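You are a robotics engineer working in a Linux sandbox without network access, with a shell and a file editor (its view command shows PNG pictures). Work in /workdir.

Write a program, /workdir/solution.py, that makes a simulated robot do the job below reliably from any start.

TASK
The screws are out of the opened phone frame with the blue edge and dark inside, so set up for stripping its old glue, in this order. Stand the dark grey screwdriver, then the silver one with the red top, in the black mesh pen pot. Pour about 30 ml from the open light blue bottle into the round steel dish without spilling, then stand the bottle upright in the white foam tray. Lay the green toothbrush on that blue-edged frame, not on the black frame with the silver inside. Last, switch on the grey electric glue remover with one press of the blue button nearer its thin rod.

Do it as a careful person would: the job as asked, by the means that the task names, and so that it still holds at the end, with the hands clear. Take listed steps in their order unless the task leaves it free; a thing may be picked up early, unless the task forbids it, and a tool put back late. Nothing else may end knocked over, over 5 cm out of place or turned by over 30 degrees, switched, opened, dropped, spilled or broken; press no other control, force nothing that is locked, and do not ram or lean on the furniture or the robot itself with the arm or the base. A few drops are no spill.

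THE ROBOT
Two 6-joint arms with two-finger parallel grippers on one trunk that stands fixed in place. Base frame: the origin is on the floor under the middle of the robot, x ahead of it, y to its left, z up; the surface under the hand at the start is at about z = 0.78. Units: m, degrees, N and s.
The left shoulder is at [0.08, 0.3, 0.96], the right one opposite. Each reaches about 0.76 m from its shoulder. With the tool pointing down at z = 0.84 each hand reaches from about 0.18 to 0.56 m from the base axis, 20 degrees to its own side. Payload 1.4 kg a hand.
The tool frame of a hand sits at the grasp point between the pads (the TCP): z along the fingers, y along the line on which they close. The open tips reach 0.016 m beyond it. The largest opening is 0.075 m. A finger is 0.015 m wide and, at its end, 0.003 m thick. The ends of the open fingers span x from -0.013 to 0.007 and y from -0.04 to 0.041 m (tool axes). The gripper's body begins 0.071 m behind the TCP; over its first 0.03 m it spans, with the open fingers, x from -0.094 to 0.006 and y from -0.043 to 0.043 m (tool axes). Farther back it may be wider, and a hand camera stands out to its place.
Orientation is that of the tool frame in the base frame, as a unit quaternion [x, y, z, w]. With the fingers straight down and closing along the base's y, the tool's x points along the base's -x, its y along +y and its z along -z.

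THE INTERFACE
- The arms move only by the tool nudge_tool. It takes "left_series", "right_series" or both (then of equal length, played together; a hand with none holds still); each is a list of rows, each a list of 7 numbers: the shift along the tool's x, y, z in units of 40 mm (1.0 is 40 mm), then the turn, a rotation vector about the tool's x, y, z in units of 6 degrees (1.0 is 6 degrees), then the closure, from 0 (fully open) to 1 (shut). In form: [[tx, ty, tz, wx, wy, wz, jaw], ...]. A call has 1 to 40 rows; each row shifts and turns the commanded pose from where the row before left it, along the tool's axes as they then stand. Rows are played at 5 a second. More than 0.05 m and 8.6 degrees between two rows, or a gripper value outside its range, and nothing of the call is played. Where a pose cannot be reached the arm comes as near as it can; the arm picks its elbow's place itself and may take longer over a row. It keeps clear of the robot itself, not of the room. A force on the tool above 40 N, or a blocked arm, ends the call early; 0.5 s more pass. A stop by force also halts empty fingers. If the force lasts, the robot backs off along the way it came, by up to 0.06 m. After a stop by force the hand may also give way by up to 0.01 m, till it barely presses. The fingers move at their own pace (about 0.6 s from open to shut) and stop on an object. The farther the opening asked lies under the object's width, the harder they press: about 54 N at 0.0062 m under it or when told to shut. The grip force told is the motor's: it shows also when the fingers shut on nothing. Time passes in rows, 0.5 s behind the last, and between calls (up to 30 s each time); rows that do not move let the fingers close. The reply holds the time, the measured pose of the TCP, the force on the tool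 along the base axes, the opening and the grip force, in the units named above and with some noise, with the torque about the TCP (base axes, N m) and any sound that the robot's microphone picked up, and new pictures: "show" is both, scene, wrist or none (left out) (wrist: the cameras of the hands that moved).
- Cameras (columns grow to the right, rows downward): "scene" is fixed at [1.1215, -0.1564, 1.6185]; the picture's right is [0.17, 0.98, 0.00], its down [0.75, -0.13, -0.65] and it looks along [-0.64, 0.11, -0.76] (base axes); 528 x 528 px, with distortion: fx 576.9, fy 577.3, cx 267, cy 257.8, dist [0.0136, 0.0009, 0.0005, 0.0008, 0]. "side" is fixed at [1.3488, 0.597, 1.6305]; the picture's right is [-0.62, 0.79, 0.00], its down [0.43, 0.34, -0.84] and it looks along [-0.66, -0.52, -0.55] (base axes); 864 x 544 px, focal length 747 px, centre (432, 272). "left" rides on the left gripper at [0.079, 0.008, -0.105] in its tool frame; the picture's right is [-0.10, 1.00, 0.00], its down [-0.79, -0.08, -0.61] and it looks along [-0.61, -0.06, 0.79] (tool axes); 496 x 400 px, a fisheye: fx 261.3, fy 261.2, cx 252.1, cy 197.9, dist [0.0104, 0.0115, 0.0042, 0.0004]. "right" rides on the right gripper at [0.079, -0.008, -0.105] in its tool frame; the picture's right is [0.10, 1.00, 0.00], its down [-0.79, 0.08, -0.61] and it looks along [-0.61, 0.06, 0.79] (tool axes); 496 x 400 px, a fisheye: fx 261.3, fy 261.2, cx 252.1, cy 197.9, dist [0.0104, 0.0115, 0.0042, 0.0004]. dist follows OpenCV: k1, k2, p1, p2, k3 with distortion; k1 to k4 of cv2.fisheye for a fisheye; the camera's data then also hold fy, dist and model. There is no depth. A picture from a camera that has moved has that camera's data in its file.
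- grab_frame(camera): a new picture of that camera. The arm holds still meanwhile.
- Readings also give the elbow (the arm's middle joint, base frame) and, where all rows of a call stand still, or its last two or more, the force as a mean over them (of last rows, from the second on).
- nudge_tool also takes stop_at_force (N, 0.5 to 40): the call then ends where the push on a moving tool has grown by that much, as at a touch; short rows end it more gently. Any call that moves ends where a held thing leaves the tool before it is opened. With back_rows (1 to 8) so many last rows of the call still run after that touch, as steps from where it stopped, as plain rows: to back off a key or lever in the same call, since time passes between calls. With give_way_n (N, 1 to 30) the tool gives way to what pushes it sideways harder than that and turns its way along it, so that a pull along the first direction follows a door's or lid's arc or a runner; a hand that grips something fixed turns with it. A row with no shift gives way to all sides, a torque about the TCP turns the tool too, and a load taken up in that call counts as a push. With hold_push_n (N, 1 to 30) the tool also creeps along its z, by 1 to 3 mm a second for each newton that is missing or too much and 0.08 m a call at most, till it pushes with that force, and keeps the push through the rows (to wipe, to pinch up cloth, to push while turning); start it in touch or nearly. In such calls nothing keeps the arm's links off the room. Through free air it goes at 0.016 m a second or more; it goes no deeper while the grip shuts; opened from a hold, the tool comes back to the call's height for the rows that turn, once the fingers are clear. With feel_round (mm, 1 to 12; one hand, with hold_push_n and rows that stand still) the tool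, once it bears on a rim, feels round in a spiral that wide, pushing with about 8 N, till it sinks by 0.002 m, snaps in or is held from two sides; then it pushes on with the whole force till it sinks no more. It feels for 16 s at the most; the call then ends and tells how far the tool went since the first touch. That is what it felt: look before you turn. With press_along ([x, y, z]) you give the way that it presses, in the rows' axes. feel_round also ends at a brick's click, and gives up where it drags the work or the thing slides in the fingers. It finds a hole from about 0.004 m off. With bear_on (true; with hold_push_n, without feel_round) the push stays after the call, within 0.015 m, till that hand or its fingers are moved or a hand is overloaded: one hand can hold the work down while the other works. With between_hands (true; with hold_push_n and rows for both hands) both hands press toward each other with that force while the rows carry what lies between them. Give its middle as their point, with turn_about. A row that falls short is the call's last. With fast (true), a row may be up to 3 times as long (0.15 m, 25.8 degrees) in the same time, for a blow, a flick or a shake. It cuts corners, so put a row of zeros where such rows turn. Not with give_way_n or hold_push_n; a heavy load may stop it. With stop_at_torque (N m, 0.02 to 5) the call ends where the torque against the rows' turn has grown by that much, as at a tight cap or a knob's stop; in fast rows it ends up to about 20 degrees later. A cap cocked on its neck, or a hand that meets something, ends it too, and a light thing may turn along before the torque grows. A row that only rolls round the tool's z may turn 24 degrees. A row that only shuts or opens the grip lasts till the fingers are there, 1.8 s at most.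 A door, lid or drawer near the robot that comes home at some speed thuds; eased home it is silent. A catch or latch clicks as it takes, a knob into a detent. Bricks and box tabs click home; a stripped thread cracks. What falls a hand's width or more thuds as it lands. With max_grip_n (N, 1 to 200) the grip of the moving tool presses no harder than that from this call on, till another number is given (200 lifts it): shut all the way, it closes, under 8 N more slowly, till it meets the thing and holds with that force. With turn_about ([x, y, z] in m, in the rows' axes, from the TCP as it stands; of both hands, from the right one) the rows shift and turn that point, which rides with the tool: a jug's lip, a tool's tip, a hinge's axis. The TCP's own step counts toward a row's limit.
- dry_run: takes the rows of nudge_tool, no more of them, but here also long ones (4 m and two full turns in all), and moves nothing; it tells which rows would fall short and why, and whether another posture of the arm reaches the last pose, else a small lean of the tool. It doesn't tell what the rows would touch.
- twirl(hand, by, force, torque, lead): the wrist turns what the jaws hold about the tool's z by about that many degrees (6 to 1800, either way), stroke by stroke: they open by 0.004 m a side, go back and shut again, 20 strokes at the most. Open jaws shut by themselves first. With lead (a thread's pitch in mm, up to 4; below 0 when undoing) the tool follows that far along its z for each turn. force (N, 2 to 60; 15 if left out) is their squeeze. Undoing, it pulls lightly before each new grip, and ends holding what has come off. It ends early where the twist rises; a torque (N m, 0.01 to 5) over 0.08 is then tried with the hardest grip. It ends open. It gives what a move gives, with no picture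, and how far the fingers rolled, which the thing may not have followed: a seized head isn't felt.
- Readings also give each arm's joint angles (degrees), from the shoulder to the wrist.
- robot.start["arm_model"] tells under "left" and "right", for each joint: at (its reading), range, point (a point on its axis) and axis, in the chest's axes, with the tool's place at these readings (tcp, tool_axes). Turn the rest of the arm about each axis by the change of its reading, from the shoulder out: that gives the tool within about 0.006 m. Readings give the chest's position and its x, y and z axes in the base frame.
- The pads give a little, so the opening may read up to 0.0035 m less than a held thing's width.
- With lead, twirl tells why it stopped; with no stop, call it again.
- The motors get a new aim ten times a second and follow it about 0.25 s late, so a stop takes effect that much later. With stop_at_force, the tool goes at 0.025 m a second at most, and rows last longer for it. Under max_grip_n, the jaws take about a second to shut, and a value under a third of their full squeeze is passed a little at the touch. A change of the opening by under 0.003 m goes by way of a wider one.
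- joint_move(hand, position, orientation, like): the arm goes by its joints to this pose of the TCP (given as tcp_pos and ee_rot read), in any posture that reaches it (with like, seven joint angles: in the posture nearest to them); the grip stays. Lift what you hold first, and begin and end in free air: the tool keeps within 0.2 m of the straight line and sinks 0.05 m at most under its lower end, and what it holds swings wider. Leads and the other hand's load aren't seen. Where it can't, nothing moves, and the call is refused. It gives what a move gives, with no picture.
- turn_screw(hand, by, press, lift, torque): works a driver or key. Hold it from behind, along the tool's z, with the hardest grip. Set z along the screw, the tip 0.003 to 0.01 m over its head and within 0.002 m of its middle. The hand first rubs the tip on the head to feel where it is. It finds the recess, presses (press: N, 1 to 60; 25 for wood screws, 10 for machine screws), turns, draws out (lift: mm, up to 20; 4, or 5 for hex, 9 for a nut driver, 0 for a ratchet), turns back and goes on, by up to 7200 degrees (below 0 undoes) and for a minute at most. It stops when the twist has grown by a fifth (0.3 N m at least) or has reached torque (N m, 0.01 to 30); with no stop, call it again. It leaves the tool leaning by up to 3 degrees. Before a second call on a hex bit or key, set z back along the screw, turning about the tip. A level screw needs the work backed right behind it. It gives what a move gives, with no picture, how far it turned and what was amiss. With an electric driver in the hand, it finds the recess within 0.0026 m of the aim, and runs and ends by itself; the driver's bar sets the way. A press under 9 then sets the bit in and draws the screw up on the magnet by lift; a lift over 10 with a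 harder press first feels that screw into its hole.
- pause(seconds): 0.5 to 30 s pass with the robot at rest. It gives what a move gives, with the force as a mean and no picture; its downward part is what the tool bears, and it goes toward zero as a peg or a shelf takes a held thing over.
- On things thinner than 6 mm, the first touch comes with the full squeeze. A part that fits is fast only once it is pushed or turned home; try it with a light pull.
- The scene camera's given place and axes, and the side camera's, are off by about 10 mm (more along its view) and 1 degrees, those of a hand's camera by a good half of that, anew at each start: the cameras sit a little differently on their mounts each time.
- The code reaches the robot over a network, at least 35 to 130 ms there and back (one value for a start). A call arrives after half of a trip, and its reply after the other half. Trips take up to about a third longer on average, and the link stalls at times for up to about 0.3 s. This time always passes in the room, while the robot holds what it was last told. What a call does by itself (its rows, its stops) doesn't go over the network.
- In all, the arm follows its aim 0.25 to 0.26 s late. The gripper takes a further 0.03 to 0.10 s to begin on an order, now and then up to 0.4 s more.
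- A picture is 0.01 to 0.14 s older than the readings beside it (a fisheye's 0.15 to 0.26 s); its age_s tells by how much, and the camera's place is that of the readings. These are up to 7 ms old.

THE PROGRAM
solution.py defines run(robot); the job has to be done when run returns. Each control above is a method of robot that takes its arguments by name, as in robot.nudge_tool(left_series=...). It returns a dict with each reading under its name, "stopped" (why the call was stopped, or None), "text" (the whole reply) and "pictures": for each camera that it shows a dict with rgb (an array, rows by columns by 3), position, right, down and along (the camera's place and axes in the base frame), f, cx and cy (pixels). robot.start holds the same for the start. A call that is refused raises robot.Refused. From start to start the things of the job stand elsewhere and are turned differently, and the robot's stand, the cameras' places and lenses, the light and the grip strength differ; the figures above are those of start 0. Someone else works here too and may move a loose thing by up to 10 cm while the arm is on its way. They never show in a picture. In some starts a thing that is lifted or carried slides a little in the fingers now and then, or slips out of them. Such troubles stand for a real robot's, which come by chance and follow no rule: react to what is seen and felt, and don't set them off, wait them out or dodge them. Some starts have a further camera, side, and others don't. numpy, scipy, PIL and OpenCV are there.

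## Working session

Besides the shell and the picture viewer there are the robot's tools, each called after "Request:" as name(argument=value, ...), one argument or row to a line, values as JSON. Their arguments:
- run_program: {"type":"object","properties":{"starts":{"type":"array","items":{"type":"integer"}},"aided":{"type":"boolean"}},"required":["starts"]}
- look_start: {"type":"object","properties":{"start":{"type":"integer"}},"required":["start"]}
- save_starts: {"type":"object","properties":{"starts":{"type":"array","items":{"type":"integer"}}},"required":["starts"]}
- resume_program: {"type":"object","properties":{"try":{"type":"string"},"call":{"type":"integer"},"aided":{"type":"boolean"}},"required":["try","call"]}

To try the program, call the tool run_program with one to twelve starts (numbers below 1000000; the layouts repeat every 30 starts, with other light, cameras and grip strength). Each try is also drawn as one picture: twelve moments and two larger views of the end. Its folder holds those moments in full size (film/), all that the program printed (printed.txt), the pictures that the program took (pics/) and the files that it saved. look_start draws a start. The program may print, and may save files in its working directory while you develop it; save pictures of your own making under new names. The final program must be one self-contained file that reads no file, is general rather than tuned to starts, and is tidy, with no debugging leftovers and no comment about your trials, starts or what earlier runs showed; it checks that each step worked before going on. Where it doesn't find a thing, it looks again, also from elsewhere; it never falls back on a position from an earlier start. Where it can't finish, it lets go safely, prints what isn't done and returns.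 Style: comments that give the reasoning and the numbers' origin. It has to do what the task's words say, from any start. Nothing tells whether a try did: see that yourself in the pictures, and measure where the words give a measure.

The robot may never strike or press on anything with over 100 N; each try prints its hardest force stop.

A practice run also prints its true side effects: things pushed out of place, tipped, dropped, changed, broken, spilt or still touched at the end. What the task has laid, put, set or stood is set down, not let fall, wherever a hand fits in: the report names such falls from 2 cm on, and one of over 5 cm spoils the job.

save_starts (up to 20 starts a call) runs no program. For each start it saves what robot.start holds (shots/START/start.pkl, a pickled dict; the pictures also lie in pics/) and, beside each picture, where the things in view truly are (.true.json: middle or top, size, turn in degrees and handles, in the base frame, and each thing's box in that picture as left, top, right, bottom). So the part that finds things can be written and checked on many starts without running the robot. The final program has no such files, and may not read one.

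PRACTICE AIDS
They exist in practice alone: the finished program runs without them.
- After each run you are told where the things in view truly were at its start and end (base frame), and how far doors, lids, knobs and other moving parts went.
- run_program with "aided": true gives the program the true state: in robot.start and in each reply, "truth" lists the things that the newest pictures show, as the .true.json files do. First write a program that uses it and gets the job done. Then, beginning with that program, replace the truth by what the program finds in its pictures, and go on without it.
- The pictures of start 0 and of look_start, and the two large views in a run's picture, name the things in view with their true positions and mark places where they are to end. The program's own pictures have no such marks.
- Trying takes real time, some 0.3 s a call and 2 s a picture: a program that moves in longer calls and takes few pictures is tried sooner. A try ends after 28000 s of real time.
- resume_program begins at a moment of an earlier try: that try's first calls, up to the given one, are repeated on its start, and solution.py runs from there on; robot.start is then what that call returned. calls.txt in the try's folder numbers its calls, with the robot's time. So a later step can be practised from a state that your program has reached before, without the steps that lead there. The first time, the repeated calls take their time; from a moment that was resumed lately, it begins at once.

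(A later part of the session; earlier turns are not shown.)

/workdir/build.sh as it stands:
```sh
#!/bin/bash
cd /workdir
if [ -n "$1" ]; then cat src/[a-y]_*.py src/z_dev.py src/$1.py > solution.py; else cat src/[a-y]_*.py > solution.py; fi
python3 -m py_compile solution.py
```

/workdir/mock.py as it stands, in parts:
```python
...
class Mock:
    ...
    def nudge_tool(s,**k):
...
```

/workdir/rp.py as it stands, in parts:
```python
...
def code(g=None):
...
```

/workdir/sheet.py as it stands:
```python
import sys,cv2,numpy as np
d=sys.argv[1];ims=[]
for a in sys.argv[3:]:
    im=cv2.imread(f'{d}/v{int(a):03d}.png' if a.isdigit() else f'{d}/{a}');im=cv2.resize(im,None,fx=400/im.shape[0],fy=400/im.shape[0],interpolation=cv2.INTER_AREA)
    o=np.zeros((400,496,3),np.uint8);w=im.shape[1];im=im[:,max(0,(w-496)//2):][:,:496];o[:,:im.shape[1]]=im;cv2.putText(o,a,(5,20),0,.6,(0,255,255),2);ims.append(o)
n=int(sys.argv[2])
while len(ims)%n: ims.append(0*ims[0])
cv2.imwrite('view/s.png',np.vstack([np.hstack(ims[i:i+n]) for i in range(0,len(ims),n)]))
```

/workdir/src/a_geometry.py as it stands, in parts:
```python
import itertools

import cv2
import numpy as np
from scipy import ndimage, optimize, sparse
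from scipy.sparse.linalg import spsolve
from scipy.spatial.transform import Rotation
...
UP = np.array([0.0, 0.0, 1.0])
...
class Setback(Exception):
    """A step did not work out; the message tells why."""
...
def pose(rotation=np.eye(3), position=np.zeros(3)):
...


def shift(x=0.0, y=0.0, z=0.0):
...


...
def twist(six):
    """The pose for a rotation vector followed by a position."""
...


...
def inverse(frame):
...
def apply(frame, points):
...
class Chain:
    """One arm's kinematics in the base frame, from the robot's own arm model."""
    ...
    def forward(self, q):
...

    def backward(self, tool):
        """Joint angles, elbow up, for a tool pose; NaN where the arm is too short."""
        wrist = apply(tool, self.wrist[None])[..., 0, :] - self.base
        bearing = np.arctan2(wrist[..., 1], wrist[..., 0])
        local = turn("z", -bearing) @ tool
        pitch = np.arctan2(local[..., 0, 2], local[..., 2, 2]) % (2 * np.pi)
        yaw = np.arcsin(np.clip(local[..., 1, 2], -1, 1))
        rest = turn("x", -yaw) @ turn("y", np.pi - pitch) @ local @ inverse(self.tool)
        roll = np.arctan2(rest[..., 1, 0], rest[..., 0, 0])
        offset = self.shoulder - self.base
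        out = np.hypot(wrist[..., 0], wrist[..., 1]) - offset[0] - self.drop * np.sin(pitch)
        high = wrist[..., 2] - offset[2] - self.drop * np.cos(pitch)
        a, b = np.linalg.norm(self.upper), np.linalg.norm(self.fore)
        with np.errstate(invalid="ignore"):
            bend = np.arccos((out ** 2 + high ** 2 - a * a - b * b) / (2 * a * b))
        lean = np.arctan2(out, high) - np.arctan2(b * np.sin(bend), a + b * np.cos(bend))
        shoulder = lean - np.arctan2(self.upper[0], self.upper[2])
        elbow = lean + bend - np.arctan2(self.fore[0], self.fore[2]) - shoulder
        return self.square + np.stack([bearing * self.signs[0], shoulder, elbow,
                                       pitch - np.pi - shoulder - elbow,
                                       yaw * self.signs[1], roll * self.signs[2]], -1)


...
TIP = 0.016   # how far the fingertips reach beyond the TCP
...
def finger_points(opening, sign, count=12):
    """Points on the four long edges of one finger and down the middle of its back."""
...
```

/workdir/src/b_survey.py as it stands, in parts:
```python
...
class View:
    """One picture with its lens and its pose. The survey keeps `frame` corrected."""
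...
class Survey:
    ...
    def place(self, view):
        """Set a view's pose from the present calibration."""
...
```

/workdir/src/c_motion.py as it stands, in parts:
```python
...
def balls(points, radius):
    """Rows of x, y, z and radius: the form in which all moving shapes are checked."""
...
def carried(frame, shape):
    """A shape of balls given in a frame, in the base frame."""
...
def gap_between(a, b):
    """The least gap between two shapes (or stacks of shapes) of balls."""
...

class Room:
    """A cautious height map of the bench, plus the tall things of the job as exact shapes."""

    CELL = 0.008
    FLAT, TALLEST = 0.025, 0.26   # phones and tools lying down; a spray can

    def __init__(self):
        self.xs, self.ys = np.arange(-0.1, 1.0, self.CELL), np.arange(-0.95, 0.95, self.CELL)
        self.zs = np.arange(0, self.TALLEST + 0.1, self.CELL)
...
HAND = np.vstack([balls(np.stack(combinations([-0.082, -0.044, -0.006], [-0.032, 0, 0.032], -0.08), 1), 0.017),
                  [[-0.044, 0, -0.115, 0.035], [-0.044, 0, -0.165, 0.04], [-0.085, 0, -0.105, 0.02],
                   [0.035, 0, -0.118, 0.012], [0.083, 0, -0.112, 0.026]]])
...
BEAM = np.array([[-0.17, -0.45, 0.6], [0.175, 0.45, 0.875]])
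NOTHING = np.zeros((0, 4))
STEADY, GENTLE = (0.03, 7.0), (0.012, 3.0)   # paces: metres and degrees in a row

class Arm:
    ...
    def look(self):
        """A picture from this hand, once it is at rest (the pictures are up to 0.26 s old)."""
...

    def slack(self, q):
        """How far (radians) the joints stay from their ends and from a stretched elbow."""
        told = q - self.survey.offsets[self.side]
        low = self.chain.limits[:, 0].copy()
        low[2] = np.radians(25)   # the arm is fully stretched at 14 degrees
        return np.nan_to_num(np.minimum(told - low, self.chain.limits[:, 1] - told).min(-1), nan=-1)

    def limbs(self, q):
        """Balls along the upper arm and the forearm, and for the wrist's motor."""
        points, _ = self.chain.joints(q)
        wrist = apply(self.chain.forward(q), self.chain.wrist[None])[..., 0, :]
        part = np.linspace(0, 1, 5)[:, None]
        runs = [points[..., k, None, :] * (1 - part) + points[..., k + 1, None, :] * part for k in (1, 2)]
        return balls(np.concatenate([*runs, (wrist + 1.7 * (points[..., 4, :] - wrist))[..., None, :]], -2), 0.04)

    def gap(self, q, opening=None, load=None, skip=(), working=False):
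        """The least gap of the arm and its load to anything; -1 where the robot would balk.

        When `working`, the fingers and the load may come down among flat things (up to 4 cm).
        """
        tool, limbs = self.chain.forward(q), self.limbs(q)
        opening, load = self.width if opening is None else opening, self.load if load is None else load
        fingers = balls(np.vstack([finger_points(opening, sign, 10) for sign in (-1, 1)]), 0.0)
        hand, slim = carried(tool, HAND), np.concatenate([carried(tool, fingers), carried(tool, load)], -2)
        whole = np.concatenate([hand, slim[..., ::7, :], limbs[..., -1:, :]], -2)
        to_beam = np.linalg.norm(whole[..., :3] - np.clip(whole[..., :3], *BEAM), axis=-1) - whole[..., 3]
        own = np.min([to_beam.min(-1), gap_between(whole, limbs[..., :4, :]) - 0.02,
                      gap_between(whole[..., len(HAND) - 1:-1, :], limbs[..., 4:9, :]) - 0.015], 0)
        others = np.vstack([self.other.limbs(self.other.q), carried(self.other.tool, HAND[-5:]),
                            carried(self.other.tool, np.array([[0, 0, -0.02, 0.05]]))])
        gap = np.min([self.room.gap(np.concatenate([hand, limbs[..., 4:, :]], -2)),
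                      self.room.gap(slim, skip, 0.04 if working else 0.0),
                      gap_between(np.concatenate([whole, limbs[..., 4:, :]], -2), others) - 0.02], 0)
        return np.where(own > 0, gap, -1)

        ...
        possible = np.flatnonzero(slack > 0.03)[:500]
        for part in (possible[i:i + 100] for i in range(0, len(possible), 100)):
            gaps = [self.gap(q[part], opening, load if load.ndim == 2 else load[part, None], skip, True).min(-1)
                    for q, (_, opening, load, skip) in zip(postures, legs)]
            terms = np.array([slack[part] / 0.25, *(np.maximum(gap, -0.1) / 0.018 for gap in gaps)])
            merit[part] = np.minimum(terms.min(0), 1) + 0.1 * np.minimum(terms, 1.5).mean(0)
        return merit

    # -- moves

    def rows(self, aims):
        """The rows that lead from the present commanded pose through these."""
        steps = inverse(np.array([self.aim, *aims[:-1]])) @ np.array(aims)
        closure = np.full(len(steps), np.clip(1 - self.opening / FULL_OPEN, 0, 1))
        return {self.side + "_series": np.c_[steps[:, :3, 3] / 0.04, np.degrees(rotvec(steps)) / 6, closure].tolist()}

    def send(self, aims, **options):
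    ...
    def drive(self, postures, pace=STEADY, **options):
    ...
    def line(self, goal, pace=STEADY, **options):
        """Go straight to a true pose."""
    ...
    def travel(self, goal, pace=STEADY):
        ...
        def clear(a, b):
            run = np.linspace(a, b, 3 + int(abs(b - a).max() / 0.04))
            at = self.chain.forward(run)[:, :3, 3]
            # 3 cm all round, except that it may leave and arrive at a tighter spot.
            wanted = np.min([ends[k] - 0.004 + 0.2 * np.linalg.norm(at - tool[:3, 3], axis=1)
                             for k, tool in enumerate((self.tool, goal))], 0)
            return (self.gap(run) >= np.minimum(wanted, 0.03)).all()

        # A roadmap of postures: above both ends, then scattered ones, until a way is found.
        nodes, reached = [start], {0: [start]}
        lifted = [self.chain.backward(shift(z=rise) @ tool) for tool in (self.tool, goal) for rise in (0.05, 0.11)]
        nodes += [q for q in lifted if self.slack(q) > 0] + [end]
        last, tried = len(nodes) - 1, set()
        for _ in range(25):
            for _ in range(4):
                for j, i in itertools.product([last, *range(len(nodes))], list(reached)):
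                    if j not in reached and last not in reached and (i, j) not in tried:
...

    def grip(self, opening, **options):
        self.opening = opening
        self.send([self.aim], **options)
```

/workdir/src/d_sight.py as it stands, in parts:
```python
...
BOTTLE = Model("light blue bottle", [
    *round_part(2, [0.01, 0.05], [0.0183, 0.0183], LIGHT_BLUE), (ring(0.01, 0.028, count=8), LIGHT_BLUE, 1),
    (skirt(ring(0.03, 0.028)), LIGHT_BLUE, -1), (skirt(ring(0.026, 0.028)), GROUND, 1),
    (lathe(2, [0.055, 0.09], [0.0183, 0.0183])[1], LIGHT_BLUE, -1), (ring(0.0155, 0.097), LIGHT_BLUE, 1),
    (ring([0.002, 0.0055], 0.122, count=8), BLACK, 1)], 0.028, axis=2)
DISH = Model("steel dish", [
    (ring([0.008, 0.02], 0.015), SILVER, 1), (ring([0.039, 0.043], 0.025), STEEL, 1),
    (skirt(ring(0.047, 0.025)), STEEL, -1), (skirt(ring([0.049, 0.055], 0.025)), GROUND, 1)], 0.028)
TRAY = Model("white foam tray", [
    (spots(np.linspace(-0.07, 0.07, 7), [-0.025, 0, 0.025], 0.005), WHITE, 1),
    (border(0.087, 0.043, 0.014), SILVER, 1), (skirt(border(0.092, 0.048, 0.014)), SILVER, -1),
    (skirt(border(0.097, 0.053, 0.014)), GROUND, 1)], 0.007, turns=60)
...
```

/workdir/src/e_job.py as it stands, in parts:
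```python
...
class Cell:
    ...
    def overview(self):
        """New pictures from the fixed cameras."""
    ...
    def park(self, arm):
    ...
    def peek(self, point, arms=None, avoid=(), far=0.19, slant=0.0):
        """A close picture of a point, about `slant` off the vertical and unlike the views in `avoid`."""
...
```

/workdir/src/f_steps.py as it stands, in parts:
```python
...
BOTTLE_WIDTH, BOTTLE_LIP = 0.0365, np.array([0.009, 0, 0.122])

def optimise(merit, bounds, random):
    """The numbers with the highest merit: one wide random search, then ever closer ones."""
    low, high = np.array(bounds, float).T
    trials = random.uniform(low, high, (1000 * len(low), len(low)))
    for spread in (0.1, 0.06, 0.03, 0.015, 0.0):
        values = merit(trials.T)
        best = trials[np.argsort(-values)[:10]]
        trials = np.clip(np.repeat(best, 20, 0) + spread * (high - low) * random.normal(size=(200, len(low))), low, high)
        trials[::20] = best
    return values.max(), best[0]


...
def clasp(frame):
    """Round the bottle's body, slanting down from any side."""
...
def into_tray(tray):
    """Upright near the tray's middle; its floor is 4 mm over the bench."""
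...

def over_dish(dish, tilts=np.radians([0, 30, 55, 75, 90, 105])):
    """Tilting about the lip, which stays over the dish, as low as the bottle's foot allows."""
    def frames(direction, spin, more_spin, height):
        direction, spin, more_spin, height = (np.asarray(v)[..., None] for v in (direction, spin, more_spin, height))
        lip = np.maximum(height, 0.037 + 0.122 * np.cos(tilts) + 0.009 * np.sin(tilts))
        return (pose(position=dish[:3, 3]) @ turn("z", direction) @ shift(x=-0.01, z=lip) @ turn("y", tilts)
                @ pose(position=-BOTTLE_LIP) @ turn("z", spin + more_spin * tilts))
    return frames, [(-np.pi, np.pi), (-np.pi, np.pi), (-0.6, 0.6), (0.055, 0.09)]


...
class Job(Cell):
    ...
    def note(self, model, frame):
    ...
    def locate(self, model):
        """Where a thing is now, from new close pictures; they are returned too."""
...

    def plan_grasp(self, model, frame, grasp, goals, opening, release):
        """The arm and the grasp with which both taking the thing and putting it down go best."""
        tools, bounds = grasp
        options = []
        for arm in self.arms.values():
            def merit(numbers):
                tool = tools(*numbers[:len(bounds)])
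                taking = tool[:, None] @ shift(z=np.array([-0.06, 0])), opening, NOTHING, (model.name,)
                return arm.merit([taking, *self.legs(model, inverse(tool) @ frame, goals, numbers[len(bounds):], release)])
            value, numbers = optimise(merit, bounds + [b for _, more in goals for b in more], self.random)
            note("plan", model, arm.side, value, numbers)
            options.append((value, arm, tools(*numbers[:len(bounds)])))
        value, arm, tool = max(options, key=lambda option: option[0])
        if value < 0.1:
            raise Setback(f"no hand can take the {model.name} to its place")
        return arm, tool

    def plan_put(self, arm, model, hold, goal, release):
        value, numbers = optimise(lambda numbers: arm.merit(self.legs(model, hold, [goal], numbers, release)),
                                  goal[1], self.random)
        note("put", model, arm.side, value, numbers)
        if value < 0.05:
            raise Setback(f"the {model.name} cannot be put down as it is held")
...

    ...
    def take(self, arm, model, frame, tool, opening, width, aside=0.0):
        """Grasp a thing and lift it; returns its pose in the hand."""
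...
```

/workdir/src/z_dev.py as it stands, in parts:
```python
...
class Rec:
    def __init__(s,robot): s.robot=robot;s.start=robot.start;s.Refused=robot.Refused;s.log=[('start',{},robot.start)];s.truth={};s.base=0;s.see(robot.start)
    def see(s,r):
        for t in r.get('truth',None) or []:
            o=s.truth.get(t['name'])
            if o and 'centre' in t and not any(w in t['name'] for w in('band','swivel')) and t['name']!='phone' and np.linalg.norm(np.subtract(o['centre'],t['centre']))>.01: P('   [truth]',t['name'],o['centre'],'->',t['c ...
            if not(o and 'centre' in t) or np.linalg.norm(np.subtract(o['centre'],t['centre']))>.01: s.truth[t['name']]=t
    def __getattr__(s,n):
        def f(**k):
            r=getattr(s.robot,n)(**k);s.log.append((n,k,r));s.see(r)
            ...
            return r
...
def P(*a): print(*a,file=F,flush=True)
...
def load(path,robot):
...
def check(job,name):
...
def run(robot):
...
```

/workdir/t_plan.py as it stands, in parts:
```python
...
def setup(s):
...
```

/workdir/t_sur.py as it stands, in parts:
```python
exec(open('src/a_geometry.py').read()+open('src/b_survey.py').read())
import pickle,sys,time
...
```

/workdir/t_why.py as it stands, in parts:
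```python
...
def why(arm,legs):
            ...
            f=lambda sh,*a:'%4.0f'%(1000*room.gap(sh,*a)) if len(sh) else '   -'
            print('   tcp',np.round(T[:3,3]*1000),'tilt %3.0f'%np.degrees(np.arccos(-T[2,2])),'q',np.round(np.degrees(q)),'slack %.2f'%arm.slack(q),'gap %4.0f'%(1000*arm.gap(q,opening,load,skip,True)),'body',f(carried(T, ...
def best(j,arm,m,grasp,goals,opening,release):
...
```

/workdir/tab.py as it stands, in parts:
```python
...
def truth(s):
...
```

View /workdir/view/s.png

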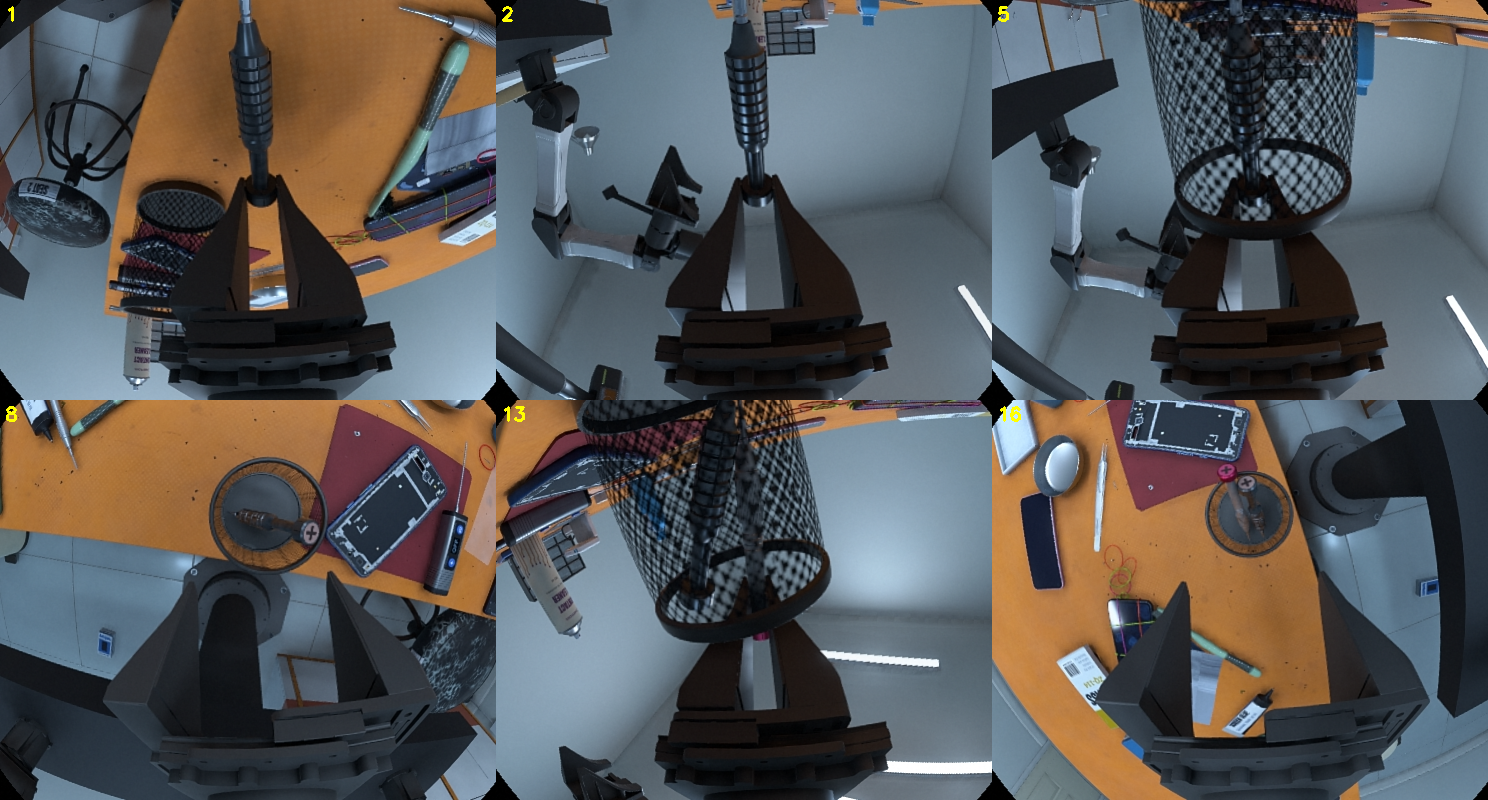

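```bash
cd /workdir
python3 - <<'E'
F='/workdir/src/f_steps.py'
s=open(F).read()
s=s.replace('''def optimise(merit''','''def stream_gap(tools, bottles):
    """How far the falling liquid stays beyond the fingers' tips or their slanted edges."""
    stream = apply(bottles, BOTTLE_LIP[None] * UP) - np.array([0.015, 0.035, 0.06])[:, None] * UP
    x, _, z = np.moveaxis(apply(inverse(tools), stream), -1, 0)
    return np.maximum(0.64 * z - 0.77 * x - 0.012, z - TIP).min((-1, -2))


def optimise(merit''')
s=s.replace('''                return arm.merit([taking, *self.legs(model, inverse(tool) @ frame, goals, numbers[len(bounds):], release)])
''','''                return self.merit(arm, model, inverse(tool) @ frame, goals, numbers[len(bounds):], release, [taking])
''')
s=s.replace('''lambda numbers: arm.merit(self.legs(model, hold, [goal], numbers, release)),''','''lambda numbers: self.merit(arm, model, hold, [goal], numbers, release),''')
s=s.replace('''    def plan_grasp(''','''    def merit(self, arm, model, hold, goals, numbers, release, before=()):
        legs = self.legs(model, hold, goals, numbers, release)
        tools = legs[0][0]
        pouring = tools.shape[1] > 4
        merit = arm.merit([*before, *(legs[:1] if pouring and len(goals) == 1 else legs)])
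        if pouring:
            merit = np.minimum(merit, 0.1 * merit + stream_gap(tools[:, 3:], tools[:, 3:] @ hold[..., None, :, :]) / 0.018)
        return merit

    def plan_grasp(''')
s=s.replace("0.037 + 0.122","0.045 + 0.122").replace("[0, 30, 55, 75, 90, 105]","[0, 30, 55, 70, 85, 98]")
open(F,'w').write(s)
E
python3 t_why.py 0 left | tail -13
cat > src/z_pour.py <<'E'
def exp(robot):
    j=load('/workdir/runs/013_start0/ck_stand_grey_driver.pkl',robot)
    dish,_=j.locate(DISH);tray,_=j.locate(TRAY);frame,_=j.locate(BOTTLE)
    for a in j.arms.values(): j.park(a)
    arm,tool=j.plan_grasp(BOTTLE,frame,clasp(frame),[over_dish(dish),into_tray(tray)],.07,.06)
    hold=j.take(arm,BOTTLE,frame,tool,.07,BOTTLE_WIDTH)
    j.hold=hold;check(j,'held')
    numbers,_=j.plan_put(arm,BOTTLE,hold,over_dish(dish),.06)
    at=lambda d: over_dish(dish,np.radians(np.atleast_1d(d)))[0](*numbers)@inverse(hold)
    arm.line(at(0)[0],GENTLE);arm.drive(arm.chain.backward(at(np.arange(5,46,5))),GENTLE)
    o=arm.other;park=j.park;j.park=lambda a:None
    v=j.peek(dish[:3,3]+.01*UP,[o],far=.22,slant=.6);note('empty',v,j.overview())
    last=45
    for d in list(range(50,96,3))+[60]:
        arm.drive(arm.chain.backward(at(np.linspace(last,d,4)[1:])),(.006,1.5));last=d
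        r=robot.nudge_tool(left_series=[[0]*7]*5,right_series=[[0]*6+[1]]*5,show='wrist');o.reply=arm.reply=r
        vs=[j.survey.place(View(a.side,r['pictures'][a.side],a.told,a.width)) for a in(o,arm)]
        b=arm.tool@hold;T={t['name']:t for t in r['truth']}
        note('tilt',d,r['time'],np.degrees(np.arccos(b[2,2])),apply(b,BOTTLE_LIP[None]*UP)[0]-dish[:3,3],vs,arm.width,T.get('alcohol bottle'),[k for k in T if 'dish' in k or 'liq' in k or 'pud' in k])
    note('end',o.look(),j.overview())
E
./build.sh z_pour
```

```text
light blue bottle right 0.77 [ 0.191  0.95   0.075  1.604 -1.896 -0.208  0.085  0.004  0.903]
   tcp [ 568. -301.  889.] tilt  54 q [ -3.  24. 112. -10.  79.  -8.] slack 1.10 gap   60 body   82 cam   60 limb   98 fing   98 load    -
   tcp [ 616. -292.  854.] tilt  54 q [ -2.  37. 100. -11.  80.  -7.] slack 1.30 gap   24 body   24 cam   24 limb  103 fing   53 load    -
   tcp [ 639. -191.  899.] tilt  54 q [  3.  47.  69.  21.  52. -33.] slack 0.76 gap   13 body   33 cam   23 limb  134 fing   80 load   13
   tcp [ 639. -213.  899.] tilt  39 q [ 10.  46.  65.  31.  84. -44.] slack 0.70 gap   29 body   61 cam   47 limb  161 fing   67 load   29
   tcp [ 640. -225.  884.] tilt  42 q [ 16.  49.  68.  25. 110. -51.] slack 0.75 gap   45 body   64 cam   59 limb  160 fing   45 load   49
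   tcp [ 640. -229.  869.] tilt  51 q [ 19.  53.  71.  17. 125. -58.] slack 0.80 gap   30 body   65 cam   62 limb  158 fing   30 load   44
   tcp [ 640. -229.  871.] tilt  62 q [ 22.  57.  73.   6. 138. -68.] slack 0.69 gap   34 body   44 cam   74 limb  121 fing   34 load   47
   tcp [ 639. -226.  882.] tilt  72 q [ 24.  60.  76. -10. 148. -83.] slack 0.52 gap   23 body   28 cam   87 limb   90 fing   23 load   55
   tcp [ 718. -326.  893.] tilt  54 q [ -8.  66.  36.  30.  60. -24.] slack 0.19 gap   33 body   33 cam   61 limb   63 fing  115 load   48
   tcp [ 718. -326.  858.] tilt  54 q [ -8.  66.  43.  23.  60. -24.] slack 0.31 gap   12 body   12 cam   33 limb   56 fing   80 load   13
   tcp [ 682. -346.  887.] tilt  54 q [-11.  54.  60.  19.  58. -26.] slack 0.60 gap   36 body   36 cam   63 limb   48 fing  109 load    -
   tcp [ 682. -346.  922.] tilt  54 q [-11.  53.  54.  26.  58. -26.] slack 0.50 gap   63 body   64 cam   63 limb   65 fing  144 load    -
```

Request:
resume_program(
  try="013_start0",
  call=36,
  aided=true,
)

```text
start 0: the program ran to its end; ended at 117 s after 5 calls; force stops 0; side effects: none; picture: runs/014_start0/film.png
truly, at the start (base frame, m): grey precision screwdriver middle [0.395, 0.164, 0.787], turned 125.0 degrees; pen pot middle [0.47, 0.026, 0.829], turned 82.0 degrees; silver precision screwdriver middle [0.486, 0.262, 0.786], turned -148.0 degrees; alcohol bottle middle [0.619, -0.291, 0.841], turned -57.0 degrees; steel screw dish middle [0.64, -0.17, 0.792], turned -90.0 degrees; foam screen tray top [0.72, -0.32, 0.784], turned -90.0 degrees; cleaning toothbrush middle [0.528, 0.168, 0.786], turned -56.0 degrees; blue phone frame middle [0.448, -0.13, 0.786], turned -123.0 degrees; glue remover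 power button middle [0.454, -0.221, 0.807], slid to -0.0 (shut 0.0, open 0.002); glue remover speed button middle [0.413, -0.223, 0.807], slid to -0.0 (shut 0.0, open 0.002); electric glue remover middle [0.421, -0.223, 0.794], turned 3.0 degrees; black phone frame middle [0.433, -0.394, 0.784], turned -90.0 degrees; screen glue tube middle [0.517, 0.316, 0.79], turned -138.0 degrees; phone middle [0.445, 0.41, 0.784], turned -82.0 degrees; peeled screen film middle [0.511, -0.313, 0.78], its own corners [[0.436, -0.267, 0.78], [0.428, -0.333, 0.78], [0.588, -0.365, 0.78], [0.591, -0.293, 0.781]], 100% lying open; silver screwdriver swivel top middle [0.544, 0.297, 0.789], turned to -0.0 degrees (shut 0.0, open 360.0)
truly, at the end (base frame, m): grey precision screwdriver middle [0.395, 0.164, 0.787], turned 125.0 degrees; pen pot middle [0.47, 0.026, 0.829], turned 82.0 degrees; silver precision screwdriver middle [0.486, 0.262, 0.786], turned -148.0 degrees; alcohol bottle middle [0.619, -0.291, 0.841], turned -57.0 degrees; steel screw dish middle [0.64, -0.17, 0.792], turned -90.0 degrees; foam screen tray top [0.72, -0.32, 0.784], turned -90.0 degrees; cleaning toothbrush middle [0.528, 0.168, 0.786], turned -56.0 degrees; blue phone frame middle [0.448, -0.13, 0.786], turned -123.0 degrees; glue remover power button middle [0.454, -0.221, 0.807], slid to -0.0 (shut 0.0, open 0.002); opening pick middle [0.643, -0.369, 0.78], turned 60.0 degrees; alcohol bottle cap middle [0.58, -0.37, 0.788], turned -90.0 degrees; opening pick middle [0.652, -0.409, 0.78], turned -70.0 degrees; foam screen tray middle [0.72, -0.32, 0.787], turned -90.0 degrees; red rubber band middle [0.573, -0.273, 0.781]; peeled screen film middle [0.511, -0.313, 0.78], its own corners [[0.436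, -0.267, 0.78], [0.428, -0.333, 0.78], [0.588, -0.365, 0.78], [0.591, -0.293, 0.781]], 100% lying open; contact cleaner can middle [0.446, -0.497, 0.896], turned 154.0 degrees
truly, parts that move: glue remover power button slides from 0 (shut) to 2 (open) mm: -0 at the start, -0 to -0 on the way, -0 at the end; glue remover speed button slides from 0 (shut) to 2 (open) mm: -0 at the start, -0 to -0 on the way, -0 at the end; silver screwdriver swivel top turns from 0 (shut) to 360 (open) degrees: -0 at the start, -0 to -0 on the way, -0 at the end; glue remover rod turns from 0 (shut) to 360 (open) degrees: 0 at the start, 0 to 0 on the way, 0 at the end; contact cleaner spray button slides from 0 (shut) to 2 (open) mm: -0 at the start, -0 to -0 on the way, -0 at the end; grey screwdriver swivel top turns from 0 (shut) to 360 (open) degrees: -0 at the start, -0 to -0 on the way, -0 at the end; screen heater dial turns from 0 (shut) to 180 (open) degrees: 0 at the start, 0 to 0 on the way, 0 at the end; screen heater switch turns from -9 (shut) to 9 (open) degrees: -9 at the start, -9 to -9 on the way, -9 at the end
EXC
```

```bash
cd /workdir; cat runs/014_start0/out.txt | cut -c1-220 | tail -20
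```

```text
  File "solution.py", line 1125, in peek
    arm.travel(tool)
    ~~~~~~~~~~^^^^^^
  File "solution.py", line 792, in travel
    return self.drive(np.array(reached[last][1:]), pace)
           ~~~~~~~~~~^^^^^^^^^^^^^^^^^^^^^^^^^^^^^^^^^^^
  File "solution.py", line 736, in drive
    self.send(self.aims(postures, pace), **options)
    ~~~~~~~~~^^^^^^^^^^^^^^^^^^^^^^^^^^^^^^^^^^^^^^
  File "solution.py", line 713, in send
    self.reply = self.robot.nudge_tool(**self.rows(aims[i:i + 40]), **options)
                 ~~~~~~~~~~~~~~~~~~~~~^^^^^^^^^^^^^^^^^^^^^^^^^^^^^^^^^^^^^^^^
  File "solution.py", line 1455, in f
    r=getattr(s.robot,n)(**k);s.log.append((n,k,r));s.see(r)
                                                    ~~~~~^^^
  File "solution.py", line 1451, in see
    if o and 'centre' in t and not any(w in t['name'] for w in('band','swivel')) and t['name']!='phone' and np.linalg.norm(np.subtract(o['centre'],t['centre']))>.01: P('   [truth]',t['name'],o['centre'],'->',t['centre'],
                                                                                                                                       ~^^^^^^^^^^
KeyError: 'centre'
```

```bash
cd /workdir; python3 - <<'E'
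s=open('src/z_dev.py').read()
a=s.index('    def see(s,r):');b=s.index('    def __getattr__')
s=s[:a]+'''    def see(s,r):
        for t in r.get('truth',None) or []:
            if 'centre' not in t or any(w in t['name'] for w in('band','swivel','pick')) or t['name']=='phone': continue
            o=s.truth.setdefault(t['name'],t)
            if np.linalg.norm(np.subtract(o['centre'],t['centre']))>.01:
                P('   [truth]',t['name'],o['centre'],'->',t['centre'],t.get('yaw'),t.get('tilt'),'call',s.base+len(s.log)-1);s.truth[t['name']]=t
'''+s[b:]
open('src/z_dev.py','w').write(s)
E
./build.sh z_pour
```

```text
(no output)
```

Request:
resume_program(
  try="013_start0",
  call=36,
  aided=true,
)

```text
start 0: the program ran to its end; ended at 150 s after 15 calls; force stops 0; side effects: none; picture: runs/015_start0/film.png
truly, at the start (base frame, m): grey precision screwdriver middle [0.395, 0.164, 0.787], turned 125.0 degrees; pen pot middle [0.47, 0.026, 0.829], turned 82.0 degrees; silver precision screwdriver middle [0.486, 0.262, 0.786], turned -148.0 degrees; alcohol bottle middle [0.619, -0.291, 0.841], turned -57.0 degrees; steel screw dish middle [0.64, -0.17, 0.792], turned -90.0 degrees; foam screen tray top [0.72, -0.32, 0.784], turned -90.0 degrees; cleaning toothbrush middle [0.528, 0.168, 0.786], turned -56.0 degrees; blue phone frame middle [0.448, -0.13, 0.786], turned -123.0 degrees; glue remover power button middle [0.454, -0.221, 0.807], slid to -0.0 (shut 0.0, open 0.002); glue remover speed button middle [0.413, -0.223, 0.807], slid to -0.0 (shut 0.0, open 0.002); electric glue remover middle [0.421, -0.223, 0.794], turned 3.0 degrees; black phone frame middle [0.433, -0.394, 0.784], turned -90.0 degrees; screen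 glue tube middle [0.517, 0.316, 0.79], turned -138.0 degrees; phone middle [0.445, 0.41, 0.784], turned -82.0 degrees; peeled screen film middle [0.511, -0.313, 0.78], its own corners [[0.436, -0.267, 0.78], [0.428, -0.333, 0.78], [0.588, -0.365, 0.78], [0.591, -0.293, 0.781]], 100% lying open; silver screwdriver swivel top middle [0.544, 0.297, 0.789], turned to -0.0 degrees (shut 0.0, open 360.0)
truly, at the end (base frame, m): grey precision screwdriver middle [0.395, 0.164, 0.787], turned 125.0 degrees; pen pot middle [0.47, 0.026, 0.829], turned 82.0 degrees; silver precision screwdriver middle [0.486, 0.262, 0.786], turned -148.0 degrees; alcohol bottle middle [0.619, -0.291, 0.841], turned -57.0 degrees; steel screw dish middle [0.64, -0.17, 0.792], turned -90.0 degrees; foam screen tray top [0.72, -0.32, 0.784], turned -90.0 degrees; cleaning toothbrush middle [0.528, 0.168, 0.786], turned -56.0 degrees; blue phone frame middle [0.448, -0.13, 0.786], turned -123.0 degrees; glue remover power button middle [0.454, -0.221, 0.807], slid to -0.0 (shut 0.0, open 0.002); phone middle [0.445, 0.41, 0.784], turned -82.0 degrees; grey screwdriver swivel top middle [0.429, 0.115, 0.789], turned to -0.0 degrees (shut 0.0, open 360.0); screen glue tube middle [0.517, 0.316, 0.79], turned -138.0 degrees; silver screwdriver swivel top middle [0.544, 0.297, 0.789], turned to -0.0 degrees (shut 0.0, open 360.0); screen heater dial middle [0.538, 0.434, 0.81], turned to 0.0 degrees (shut 0.0, open 180.0)
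truly, parts that move: glue remover power button slides from 0 (shut) to 2 (open) mm: -0 at the start, -0 to -0 on the way, -0 at the end; glue remover speed button slides from 0 (shut) to 2 (open) mm: -0 at the start, -0 to -0 on the way, -0 at the end; silver screwdriver swivel top turns from 0 (shut) to 360 (open) degrees: -0 at the start, -0 to -0 on the way, -0 at the end; contact cleaner spray button slides from 0 (shut) to 2 (open) mm: -0 at the start, -0 to -0 on the way, -0 at the end; grey screwdriver swivel top turns from 0 (shut) to 360 (open) degrees: -0 at the start, -0 to -0 on the way, -0 at the end; tweezers spring leg turns from 0 (shut) to 3 (open) degrees: -0 at the start, -0 to -0 on the way, -0 at the end; glue remover rod turns from 0 (shut) to 360 (open) degrees: 0 at the start, 0 to 0 on the way, 0 at the end; screen heater dial turns from 0 (shut) to 180 (open) degrees: 0 at the start, 0 to 0 on the way, 0 at the end
EXC
```

```bash
cd /workdir; cat runs/015_start0/out.txt | cut -c1-260 | tail -60
```

```text
  40    1 locate steel dish 0.8980 (646.6 -151.5 780.0 |0)
  45    2 locate white foam tray 0.9716 (726.9 -300.3 780.0 |-89)
  49    2 locate light blue bottle 0.7606 (629.5 -271.0 780.0 |0)
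  50    2 plan light blue bottle left -11.0000 [ 0.861  0.908  0.051 -3.038  1.968  0.495  0.076  0.011  0.274]
  50    3 plan light blue bottle right 0.8346 [ 1.004  1.027  0.068  1.405 -2.188  0.126  0.076  0.024  1.022]
Traceback (most recent call last):
  File "solution.py", line 1493, in run
    try: exp(robot)
         ~~~^^^^^^^
  File "solution.py", line 1501, in exp
    hold=j.take(arm,BOTTLE,frame,tool,.07,BOTTLE_WIDTH)
  File "solution.py", line 1334, in take
    arm.travel(tool @ shift(z=-0.06))
    ~~~~~~~~~~^^^^^^^^^^^^^^^^^^^^^^^
  File "solution.py", line 792, in travel
    return self.drive(np.array(reached[last][1:]), pace)
           ~~~~~~~~~~^^^^^^^^^^^^^^^^^^^^^^^^^^^^^^^^^^^
  File "solution.py", line 736, in drive
    self.send(self.aims(postures, pace), **options)
    ~~~~~~~~~^^^^^^^^^^^^^^^^^^^^^^^^^^^^^^^^^^^^^^
  File "solution.py", line 718, in send
    raise Setback(f"the {self.side} arm did not finish its move ({trouble})")
<run_path>.Setback: the right arm did not finish its move (right hand out of reach, approached as far as the arm can)
```

```bash
cd /workdir; python3 - <<'E'
import rp,pickle,numpy as np
g=rp.code(globals())
L=pickle.load(open('runs/015_start0/log.pkl','rb'))
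st=pickle.load(open('shots/0/start.pkl','rb'));ch=Chain(st,'right')
n,k,r=L[-1];print(r['text'][-700:]);prev=L[-2][2]
T=pose(Rotation.from_quat(prev['right_ee_rot']).as_matrix(),prev['right_tcp_pos'])
for row in np.array(k['right_series']):
    T=T@twist(np.r_[np.radians(row[3:6]*6),row[:3]*.04]);print(T[:3,3],np.degrees(ch.backward(T)))
E
```

```text
.4, -27.3, 0.0, 97.4, 73.1, 90.5, -1.9]
left_elbow: [-0.0411, 0.3011, 1.1949]
right_tcp_pos: [0.2342, -0.276, 1.4077]
right_ee_rot: [-0.07, 0.628, 0.036, 0.774]
right_ft_force: [-0.1, 1.0, -3.0]
right_ft_torque: [-0.03, 0.0, -0.07]
right_grip_width: 0.0699
right_grip_force: 0.0
right_joint angles: [-4.2, -39.7, 0.0, 72.2, 45.7, 77.0, -1.0]
right_elbow: [-0.088, -0.2889, 1.1628]
right hand out of reach, approached as far as the arm can: row 12 (row 12: the arm can't take that pose from this posture; short by 0.027 m and 5.0 degrees)
right joints allow a turn about the tool's z of: [0.0, 0.0]
chest position: [-0.0, 0.0001, 0.9599]
chest axes: [[1.0, 0.0, 0.0], [0.0, 1.0, 0.0], [0.0, 0.0, 1.0]]
[ 0.275 -0.301  1.131] [ -0.697 -28.513  95.211  73.544  89.076  -1.128]
[ 0.284 -0.297  1.157] [  0.021 -29.76   92.696  70.428  88.701  -1.36 ]
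[ 0.291 -0.293  1.185] [  0.733 -31.008  90.186  67.312  88.32   -1.59 ]
[ 0.294 -0.289  1.214] [  1.432 -32.25   87.702  64.22   87.932  -1.816]
[ 0.293 -0.286  1.244] [  2.096 -33.452  85.307  61.231  87.544  -2.03 ]
[ 0.29  -0.282  1.274] [  2.719 -34.617  82.995  58.337  87.149  -2.232]
[ 0.284 -0.279  1.303] [  3.292 -35.748  80.763  55.534  86.735  -2.419]
[ 0.275 -0.277  1.331] [  3.787 -36.85   78.6    52.807  86.273  -2.586]
[ 0.263 -0.275  1.358] [  4.128 -37.925  76.503  50.15   85.684  -2.714]
[ 0.249 -0.273  1.385] [  3.969 -38.978  74.473  47.546  84.633  -2.722]
[ 0.233 -0.272  1.41 ] [ -4.048 -40.096  72.692  44.565  75.969  -0.831]
[ 0.215 -0.272  1.434] [-170.637  -20.994   73.939  234.907   91.856  175.928]
[ 0.216 -0.27   1.444] [-170.352  -20.778   72.792  237.513   92.551  174.772]
[ 0.244 -0.265  1.436] [  3.675 -36.703  69.545  40.701  80.672  -5.692]
[ 0.272 -0.262  1.426] [  4.31  -33.241  69.531  40.548  80.172  -8.231]
[ 0.3   -0.259  1.414] [  3.777 -29.79   69.547  40.331  78.56  -10.403]
[ 0.326 -0.257  1.401] [  3.062 -26.338  69.566  40.106  76.773 -12.521]
[ 0.353 -0.256  1.386] [  2.285 -22.886  69.587  39.88   74.925 -14.621]
[ 0.378 -0.255  1.37 ] [  1.479 -19.431  69.609  39.654  73.047 -16.716]
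[ 0.402 -0.256  1.353] [  0.658 -15.976  69.633  39.428  71.151 -18.807]
[ 0.425 -0.257  1.334] [ -0.174 -12.518  69.659  39.201  69.243 -20.899]
[ 0.447 -0.258  1.314] [ -1.012  -9.058  69.688  38.975  67.325 -22.992]
[ 0.468 -0.261  1.293] [ -1.855  -5.596  69.721  38.747  65.399 -25.088]
[ 0.488 -0.264  1.27 ] [ -2.703  -2.13   69.758  38.518  63.465 -27.186]
[ 0.506 -0.267  1.247] [ -3.554   1.341  69.8    38.287  61.523 -29.289]
[ 0.523 -0.271  1.223] [ -4.409   4.817  69.847  38.054  59.573 -31.396]
[ 0.538 -0.275  1.197] [ -5.267   8.299  69.901  37.817  57.615 -33.509]
[ 0.552 -0.28   1.171] [ -6.129  11.789  69.962  37.577  55.648 -35.629]
[ 0.564 -0.284  1.144] [ -6.994  15.288  70.031  37.333  53.671 -37.756]
[ 0.575 -0.289  1.117] [ -7.864  18.799  70.109  37.083  51.683 -39.891]
[ 0.584 -0.294  1.089] [ -8.737  22.322  70.195  36.827  49.683 -42.037]
[ 0.591 -0.299  1.06 ] [ -9.615  25.86   70.292  36.564  47.67  -44.192]
[ 0.597 -0.304  1.031] [-10.498  29.414  70.4    36.293  45.643 -46.359]
[ 0.601 -0.309  1.002] [-11.387  32.988  70.519  36.012  43.599 -48.539]
[ 0.603 -0.314  0.972] [-12.282  36.583  70.65   35.722  41.538 -50.733]
[ 0.603 -0.318  0.943] [-13.183  40.201  70.796  35.419  39.459 -52.941]
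[ 0.602 -0.322  0.913] [-14.091  43.846  70.955  35.102  37.358 -55.165]
[ 0.598 -0.326  0.884] [-15.007  47.519  71.131  34.769  35.235 -57.405]
```

```bash
cd /workdir; python3 - <<'E'
M='src/c_motion.py'
s=open(M).read()
a=s.index('    def slack(self, q):');b=s.index('    def limbs(self, q):')
s=s[:a]+'''    def slack(self, q):
        """How far (radians) the joints stay from their ends and from the postures where they jump."""
        told = q - self.survey.offsets[self.side]
        low = self.chain.limits[:, 0].copy()
        low[2] = np.radians(25)   # the arm is fully stretched at 14 degrees
        ends = np.minimum(told - low, self.chain.limits[:, 1] - told).min(-1)
        return np.nan_to_num(np.minimum(ends, 5 * (self.chain.outreach(told) - 0.04)), nan=-1)

'''+s[b:]
a=s.index('    def gap(self, q, opening=None');b=s.index('    # -- moves')
s=s[:a]+'''    def gaps(self, q, opening=None, load=None, skip=(), working=False):
        """The least gaps of the arm, the hand, and the fingers with the load; -1 where the robot would balk.

        When `working`, the fingers and the load may come down among flat things (up to 4 cm).
        """
        tool, limbs = self.chain.forward(q), self.limbs(q)
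        opening, load = self.width if opening is None else opening, self.load if load is None else load
        fingers = balls(np.vstack([finger_points(opening, sign, 10) for sign in (-1, 1)]), 0.0)
        hand, slim = carried(tool, HAND), np.concatenate([carried(tool, fingers), carried(tool, load)], -2)
        whole = np.concatenate([hand, slim[..., ::7, :], limbs[..., -1:, :]], -2)
        to_beam = np.linalg.norm(whole[..., :3] - np.clip(whole[..., :3], *BEAM), axis=-1) - whole[..., 3]
        own = np.min([to_beam.min(-1), gap_between(whole, limbs[..., :4, :]) - 0.02,
                      gap_between(whole[..., len(HAND) - 1:-1, :], limbs[..., 4:9, :]) - 0.015], 0)
        others = np.vstack([self.other.limbs(self.other.q), carried(self.other.tool, HAND[-5:]),
                            carried(self.other.tool, np.array([[0, 0, -0.02, 0.05]]))])
        arm = np.minimum(self.room.gap(limbs[..., 4:, :]),
                         gap_between(np.concatenate([whole, limbs[..., 4:, :]], -2), others) - 0.02)
        return np.array([np.where(own > 0, arm, -1), self.room.gap(hand),
                         self.room.gap(slim, skip, 0.04 if working else 0.0)])

    def gap(self, q, opening=None):
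        return self.gaps(q, opening).min(0)

    def merit(self, legs):
        """How good each of many plans is: 0 is barely possible and 1 is comfortable.

        A leg is: tool poses (plans, steps, 4, 4), the opening, the load, and the things to be touched.
        """
        postures = [self.chain.backward(leg[0]) for leg in legs]
        slack = np.min([self.slack(q).min(-1) for q in postures], 0)
        merit = slack - 10
        possible = np.flatnonzero(slack > 0.03)[:500]
        for part in (possible[i:i + 100] for i in range(0, len(possible), 100)):
            terms = [slack[None, part] / 0.2]
            for q, (_, opening, load, skip) in zip(postures, legs):
                gaps = self.gaps(q[part], opening, load if load.ndim == 2 else load[part, None], skip, True)
                terms.append(np.maximum(gaps.min(-1), -0.1) / [[0.03], [0.02], [0.014]])
            merit[part] = soft_least(np.vstack(terms))
        return merit

'''+s[b:]
a=s.index('        # A roadmap of postures');b=s.index('    def grip(self')
s=s[:a]+'''        # A roadmap of postures: above and behind both ends, then ever more scattered ones.
        nodes = [self.chain.backward(shift(z=rise) @ tool @ shift(z=-back)) for tool in (self.tool, goal)
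                 for rise, back in ((0.05, 0), (0.11, 0), (0.04, 0.05))]
        nodes = [start, end] + [q for q in nodes if self.slack(q) > 0]
        checked = {}
        for scatter in np.linspace(0.1, 0.45, 15):
            lengths = abs(np.array(nodes)[:, None] - nodes).max(-1) + 0.1
            while True:   # edges are checked only once they lie on the shortest route
                for edge in (edge for edge, good in checked.items() if not good):
                    lengths[edge] = 0
                before = csgraph.dijkstra(lengths, indices=0, return_predecessors=True)[1]
                if before[1] < 0:
                    break
                route = [1]
                while route[0]:
                    route.insert(0, before[route[0]])
                for edge in zip(route, route[1:]):
                    checked[edge] = checked.get(edge) or clear(nodes[edge[0]], nodes[edge[1]])
                    if not checked[edge]:
                        break
                else:
                    return self.drive(np.array(nodes)[route[1:]], pace)
            more = start + self.random.random((80, 1)) * (end - start)
            more += scatter * self.random.normal([0, -0.7, 0, -0.4, 0, 0], 1, more.shape)
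            more = more[self.slack(more) > 0.05]
            nodes += list(more[self.gap(more) > 0.035][:3])
        raise Setback(f"the {self.side} arm finds no clear path")

'''+s[b:]
s=s.replace("            return (self.gap(run) >= np.minimum(wanted, 0.03)).all()","            return self.slack(run[1:]).min() > -0.02 and (self.gap(run) >= np.minimum(wanted, 0.03)).all()")
s=s.replace('''class Room:''','''def soft_least(terms):
    """Close to the least of the terms, but it also gains a little from each of the others."""
    return np.where(terms.min(0) > 0, (np.maximum(terms, 1e-6) ** -4).sum(0) ** -0.25, terms.min(0))


class Room:''')
s=s.replace("STEADY, GENTLE = (0.03, 7.0), (0.012, 3.0)","STEADY, GENTLE = (0.04, 8.0), (0.012, 3.0)")
open(M,'w').write(s)
G='src/a_geometry.py'
s=open(G).read()
s=s.replace('''    def backward(self, tool):''','''    def outreach(self, q):
        """How far the wrist lies ahead of the base's axis; over it, the arm would have to whirl round."""
        shoulder, elbow, pitch = np.moveaxis(np.cumsum((q - self.square)[..., 1:4], -1), -1, 0)
        return (self.shoulder[0] - self.base[0] - self.drop * np.sin(pitch)
                + sum(link[0] * np.cos(angle) + link[2] * np.sin(angle)
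                      for link, angle in ((self.upper, shoulder), (self.fore, elbow))))

    def backward(self, tool):''')
s=s.replace("from scipy.sparse.linalg","from scipy.sparse import csgraph\nfrom scipy.sparse.linalg").replace("ndimage, optimize, sparse","ndimage, sparse").replace("import itertools\n\n","")
open(G,'w').write(s)
F='src/f_steps.py'
s=open(F).read()
s=s.replace("np.minimum(merit, 0.1 * merit + stream_gap(tools[:, 3:], tools[:, 3:] @ hold[..., None, :, :]) / 0.018)","soft_least(np.array([merit, stream_gap(tools[:, 3:], tools[:, 3:] @ hold[..., None, :, :]) / 0.016]))")
open(F,'w').write(s)
E
sed -i 's/arm.gap(q,opening,load,skip,True)/arm.gaps(q,opening,load,skip,True).min()/' t_why.py
python3 - <<'E'
from t_plan import *
j=setup(0);a=j.arms['right'];q=np.random.default_rng(1).uniform(-1,1,(5,6))+[0,0,1.5,0,1.5,0]
w=apply(a.chain.forward(q),a.chain.wrist[None])[:,0]-a.chain.base
print(a.chain.outreach(q),w[:,0]*np.cos(q[:,0])+w[:,1]*np.sin(q[:,0]),a.slack(a.q))
E
python3 t_why.py 0 left; ./build.sh z_pour
```

```text
[0.516 0.239 0.488 0.207 0.455] [0.516 0.239 0.488 0.207 0.455] 0.22488438297834312
dark grey screwdriver left 0.36 [ 0.343  0.512 -1.008  0.399 -3.142  0.024  0.   ]
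   tcp [415. 135. 855.] tilt  20 q [ 24.  24. 104.  35.  80. -30.] slack 0.93 gap   57 body   69 cam  126 limb  136 fing   57 load    -
   tcp [427. 119. 798.] tilt  20 q [ 25.  33. 104.  25.  80. -28.] slack 1.10 gap    9 body    9 cam   70 limb   77 fing    9 load    -
   tcp [ 475.   17. 1005.] tilt  85 q [ 24.  13. 126. -43.  56.  -3.] slack 0.79 gap   25 body  126 cam   62 limb  209 fing  120 load   25
   tcp [475.  17. 920.] tilt  85 q [ 24.  28. 131. -63.  56.  -3.] slack 0.44 gap   11 body   45 cam   41 limb  158 fing   35 load   11
   tcp [475.  17. 890.] tilt  85 q [ 24.  34. 132. -69.  56.  -3.] slack 0.33 gap    8 body   21 cam   11 limb  133 fing    8 load   11
   tcp [467.  30. 891.] tilt  85 q [ 23.  32. 135. -71.  55.  -4.] slack 0.30 gap   10 body   34 cam   13 limb  138 fing   10 load    -
   tcp [ 467.   30. 1006.] tilt  85 q [ 23.  11. 129. -43.  55.  -4.] slack 0.79 gap   75 body  131 cam   75 limb  210 fing  122 load    -
light blue bottle right 0.63 [ 0.021  0.966  0.077  1.701 -1.931 -0.015  0.085  0.011  1.044]
   tcp [ 567. -292.  890.] tilt  55 q [  1.  23. 114. -13.  90.  -0.] slack 1.06 gap   59 body   84 cam   59 limb  126 fing   93 load    -
   tcp [ 616. -291.  856.] tilt  55 q [  1.  36. 102. -14.  90.  -0.] slack 1.27 gap   22 body   26 cam   22 limb  111 fing   53 load    -
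   tcp [ 641. -191.  901.] tilt  55 q [  3.  44.  75.  14.  57. -27.] slack 0.87 gap   13 body   34 cam   32 limb  139 fing   82 load   13
   tcp [ 643. -212.  901.] tilt  42 q [ 10.  44.  70.  24.  83. -44.] slack 0.79 gap   29 body   61 cam   42 limb  161 fing   68 load   29
   tcp [ 645. -223.  885.] tilt  43 q [ 15.  47.  72.  20. 106. -56.] slack 0.83 gap   45 body   61 cam   50 limb  157 fing   45 load   49
   tcp [ 645. -226.  870.] tilt  49 q [ 18.  51.  74.  13. 119. -64.] slack 0.86 gap   31 body   63 cam   51 limb  152 fing   31 load   44
   tcp [ 645. -226.  872.] tilt  58 q [ 21.  55.  75.   6. 132. -74.] slack 0.77 gap   35 body   49 cam   63 limb  133 fing   35 load   47
   tcp [ 645. -224.  882.] tilt  66 q [ 23.  57.  76.  -3. 142. -85.] slack 0.57 gap   27 body   34 cam   80 limb  105 fing   27 load   55
   tcp [ 718. -333.  895.] tilt  55 q [ -9.  64.  40.  27.  61. -23.] slack 0.26 gap   37 body   37 cam   65 limb   58 fing  117 load   48
   tcp [ 718. -333.  860.] tilt  55 q [ -9.  65.  46.  20.  61. -23.] slack 0.37 gap   13 body   16 cam   35 limb   51 fing   82 load   13
   tcp [ 681. -352.  889.] tilt  55 q [-11.  53.  62.  17.  59. -25.] slack 0.65 gap   40 body   40 cam   59 limb   45 fing  111 load    -
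   tcp [ 681. -352.  924.] tilt  55 q [-11.  51.  57.  23.  59. -25.] slack 0.56 gap   59 body   67 cam   59 limb   63 fing  146 load    -
```

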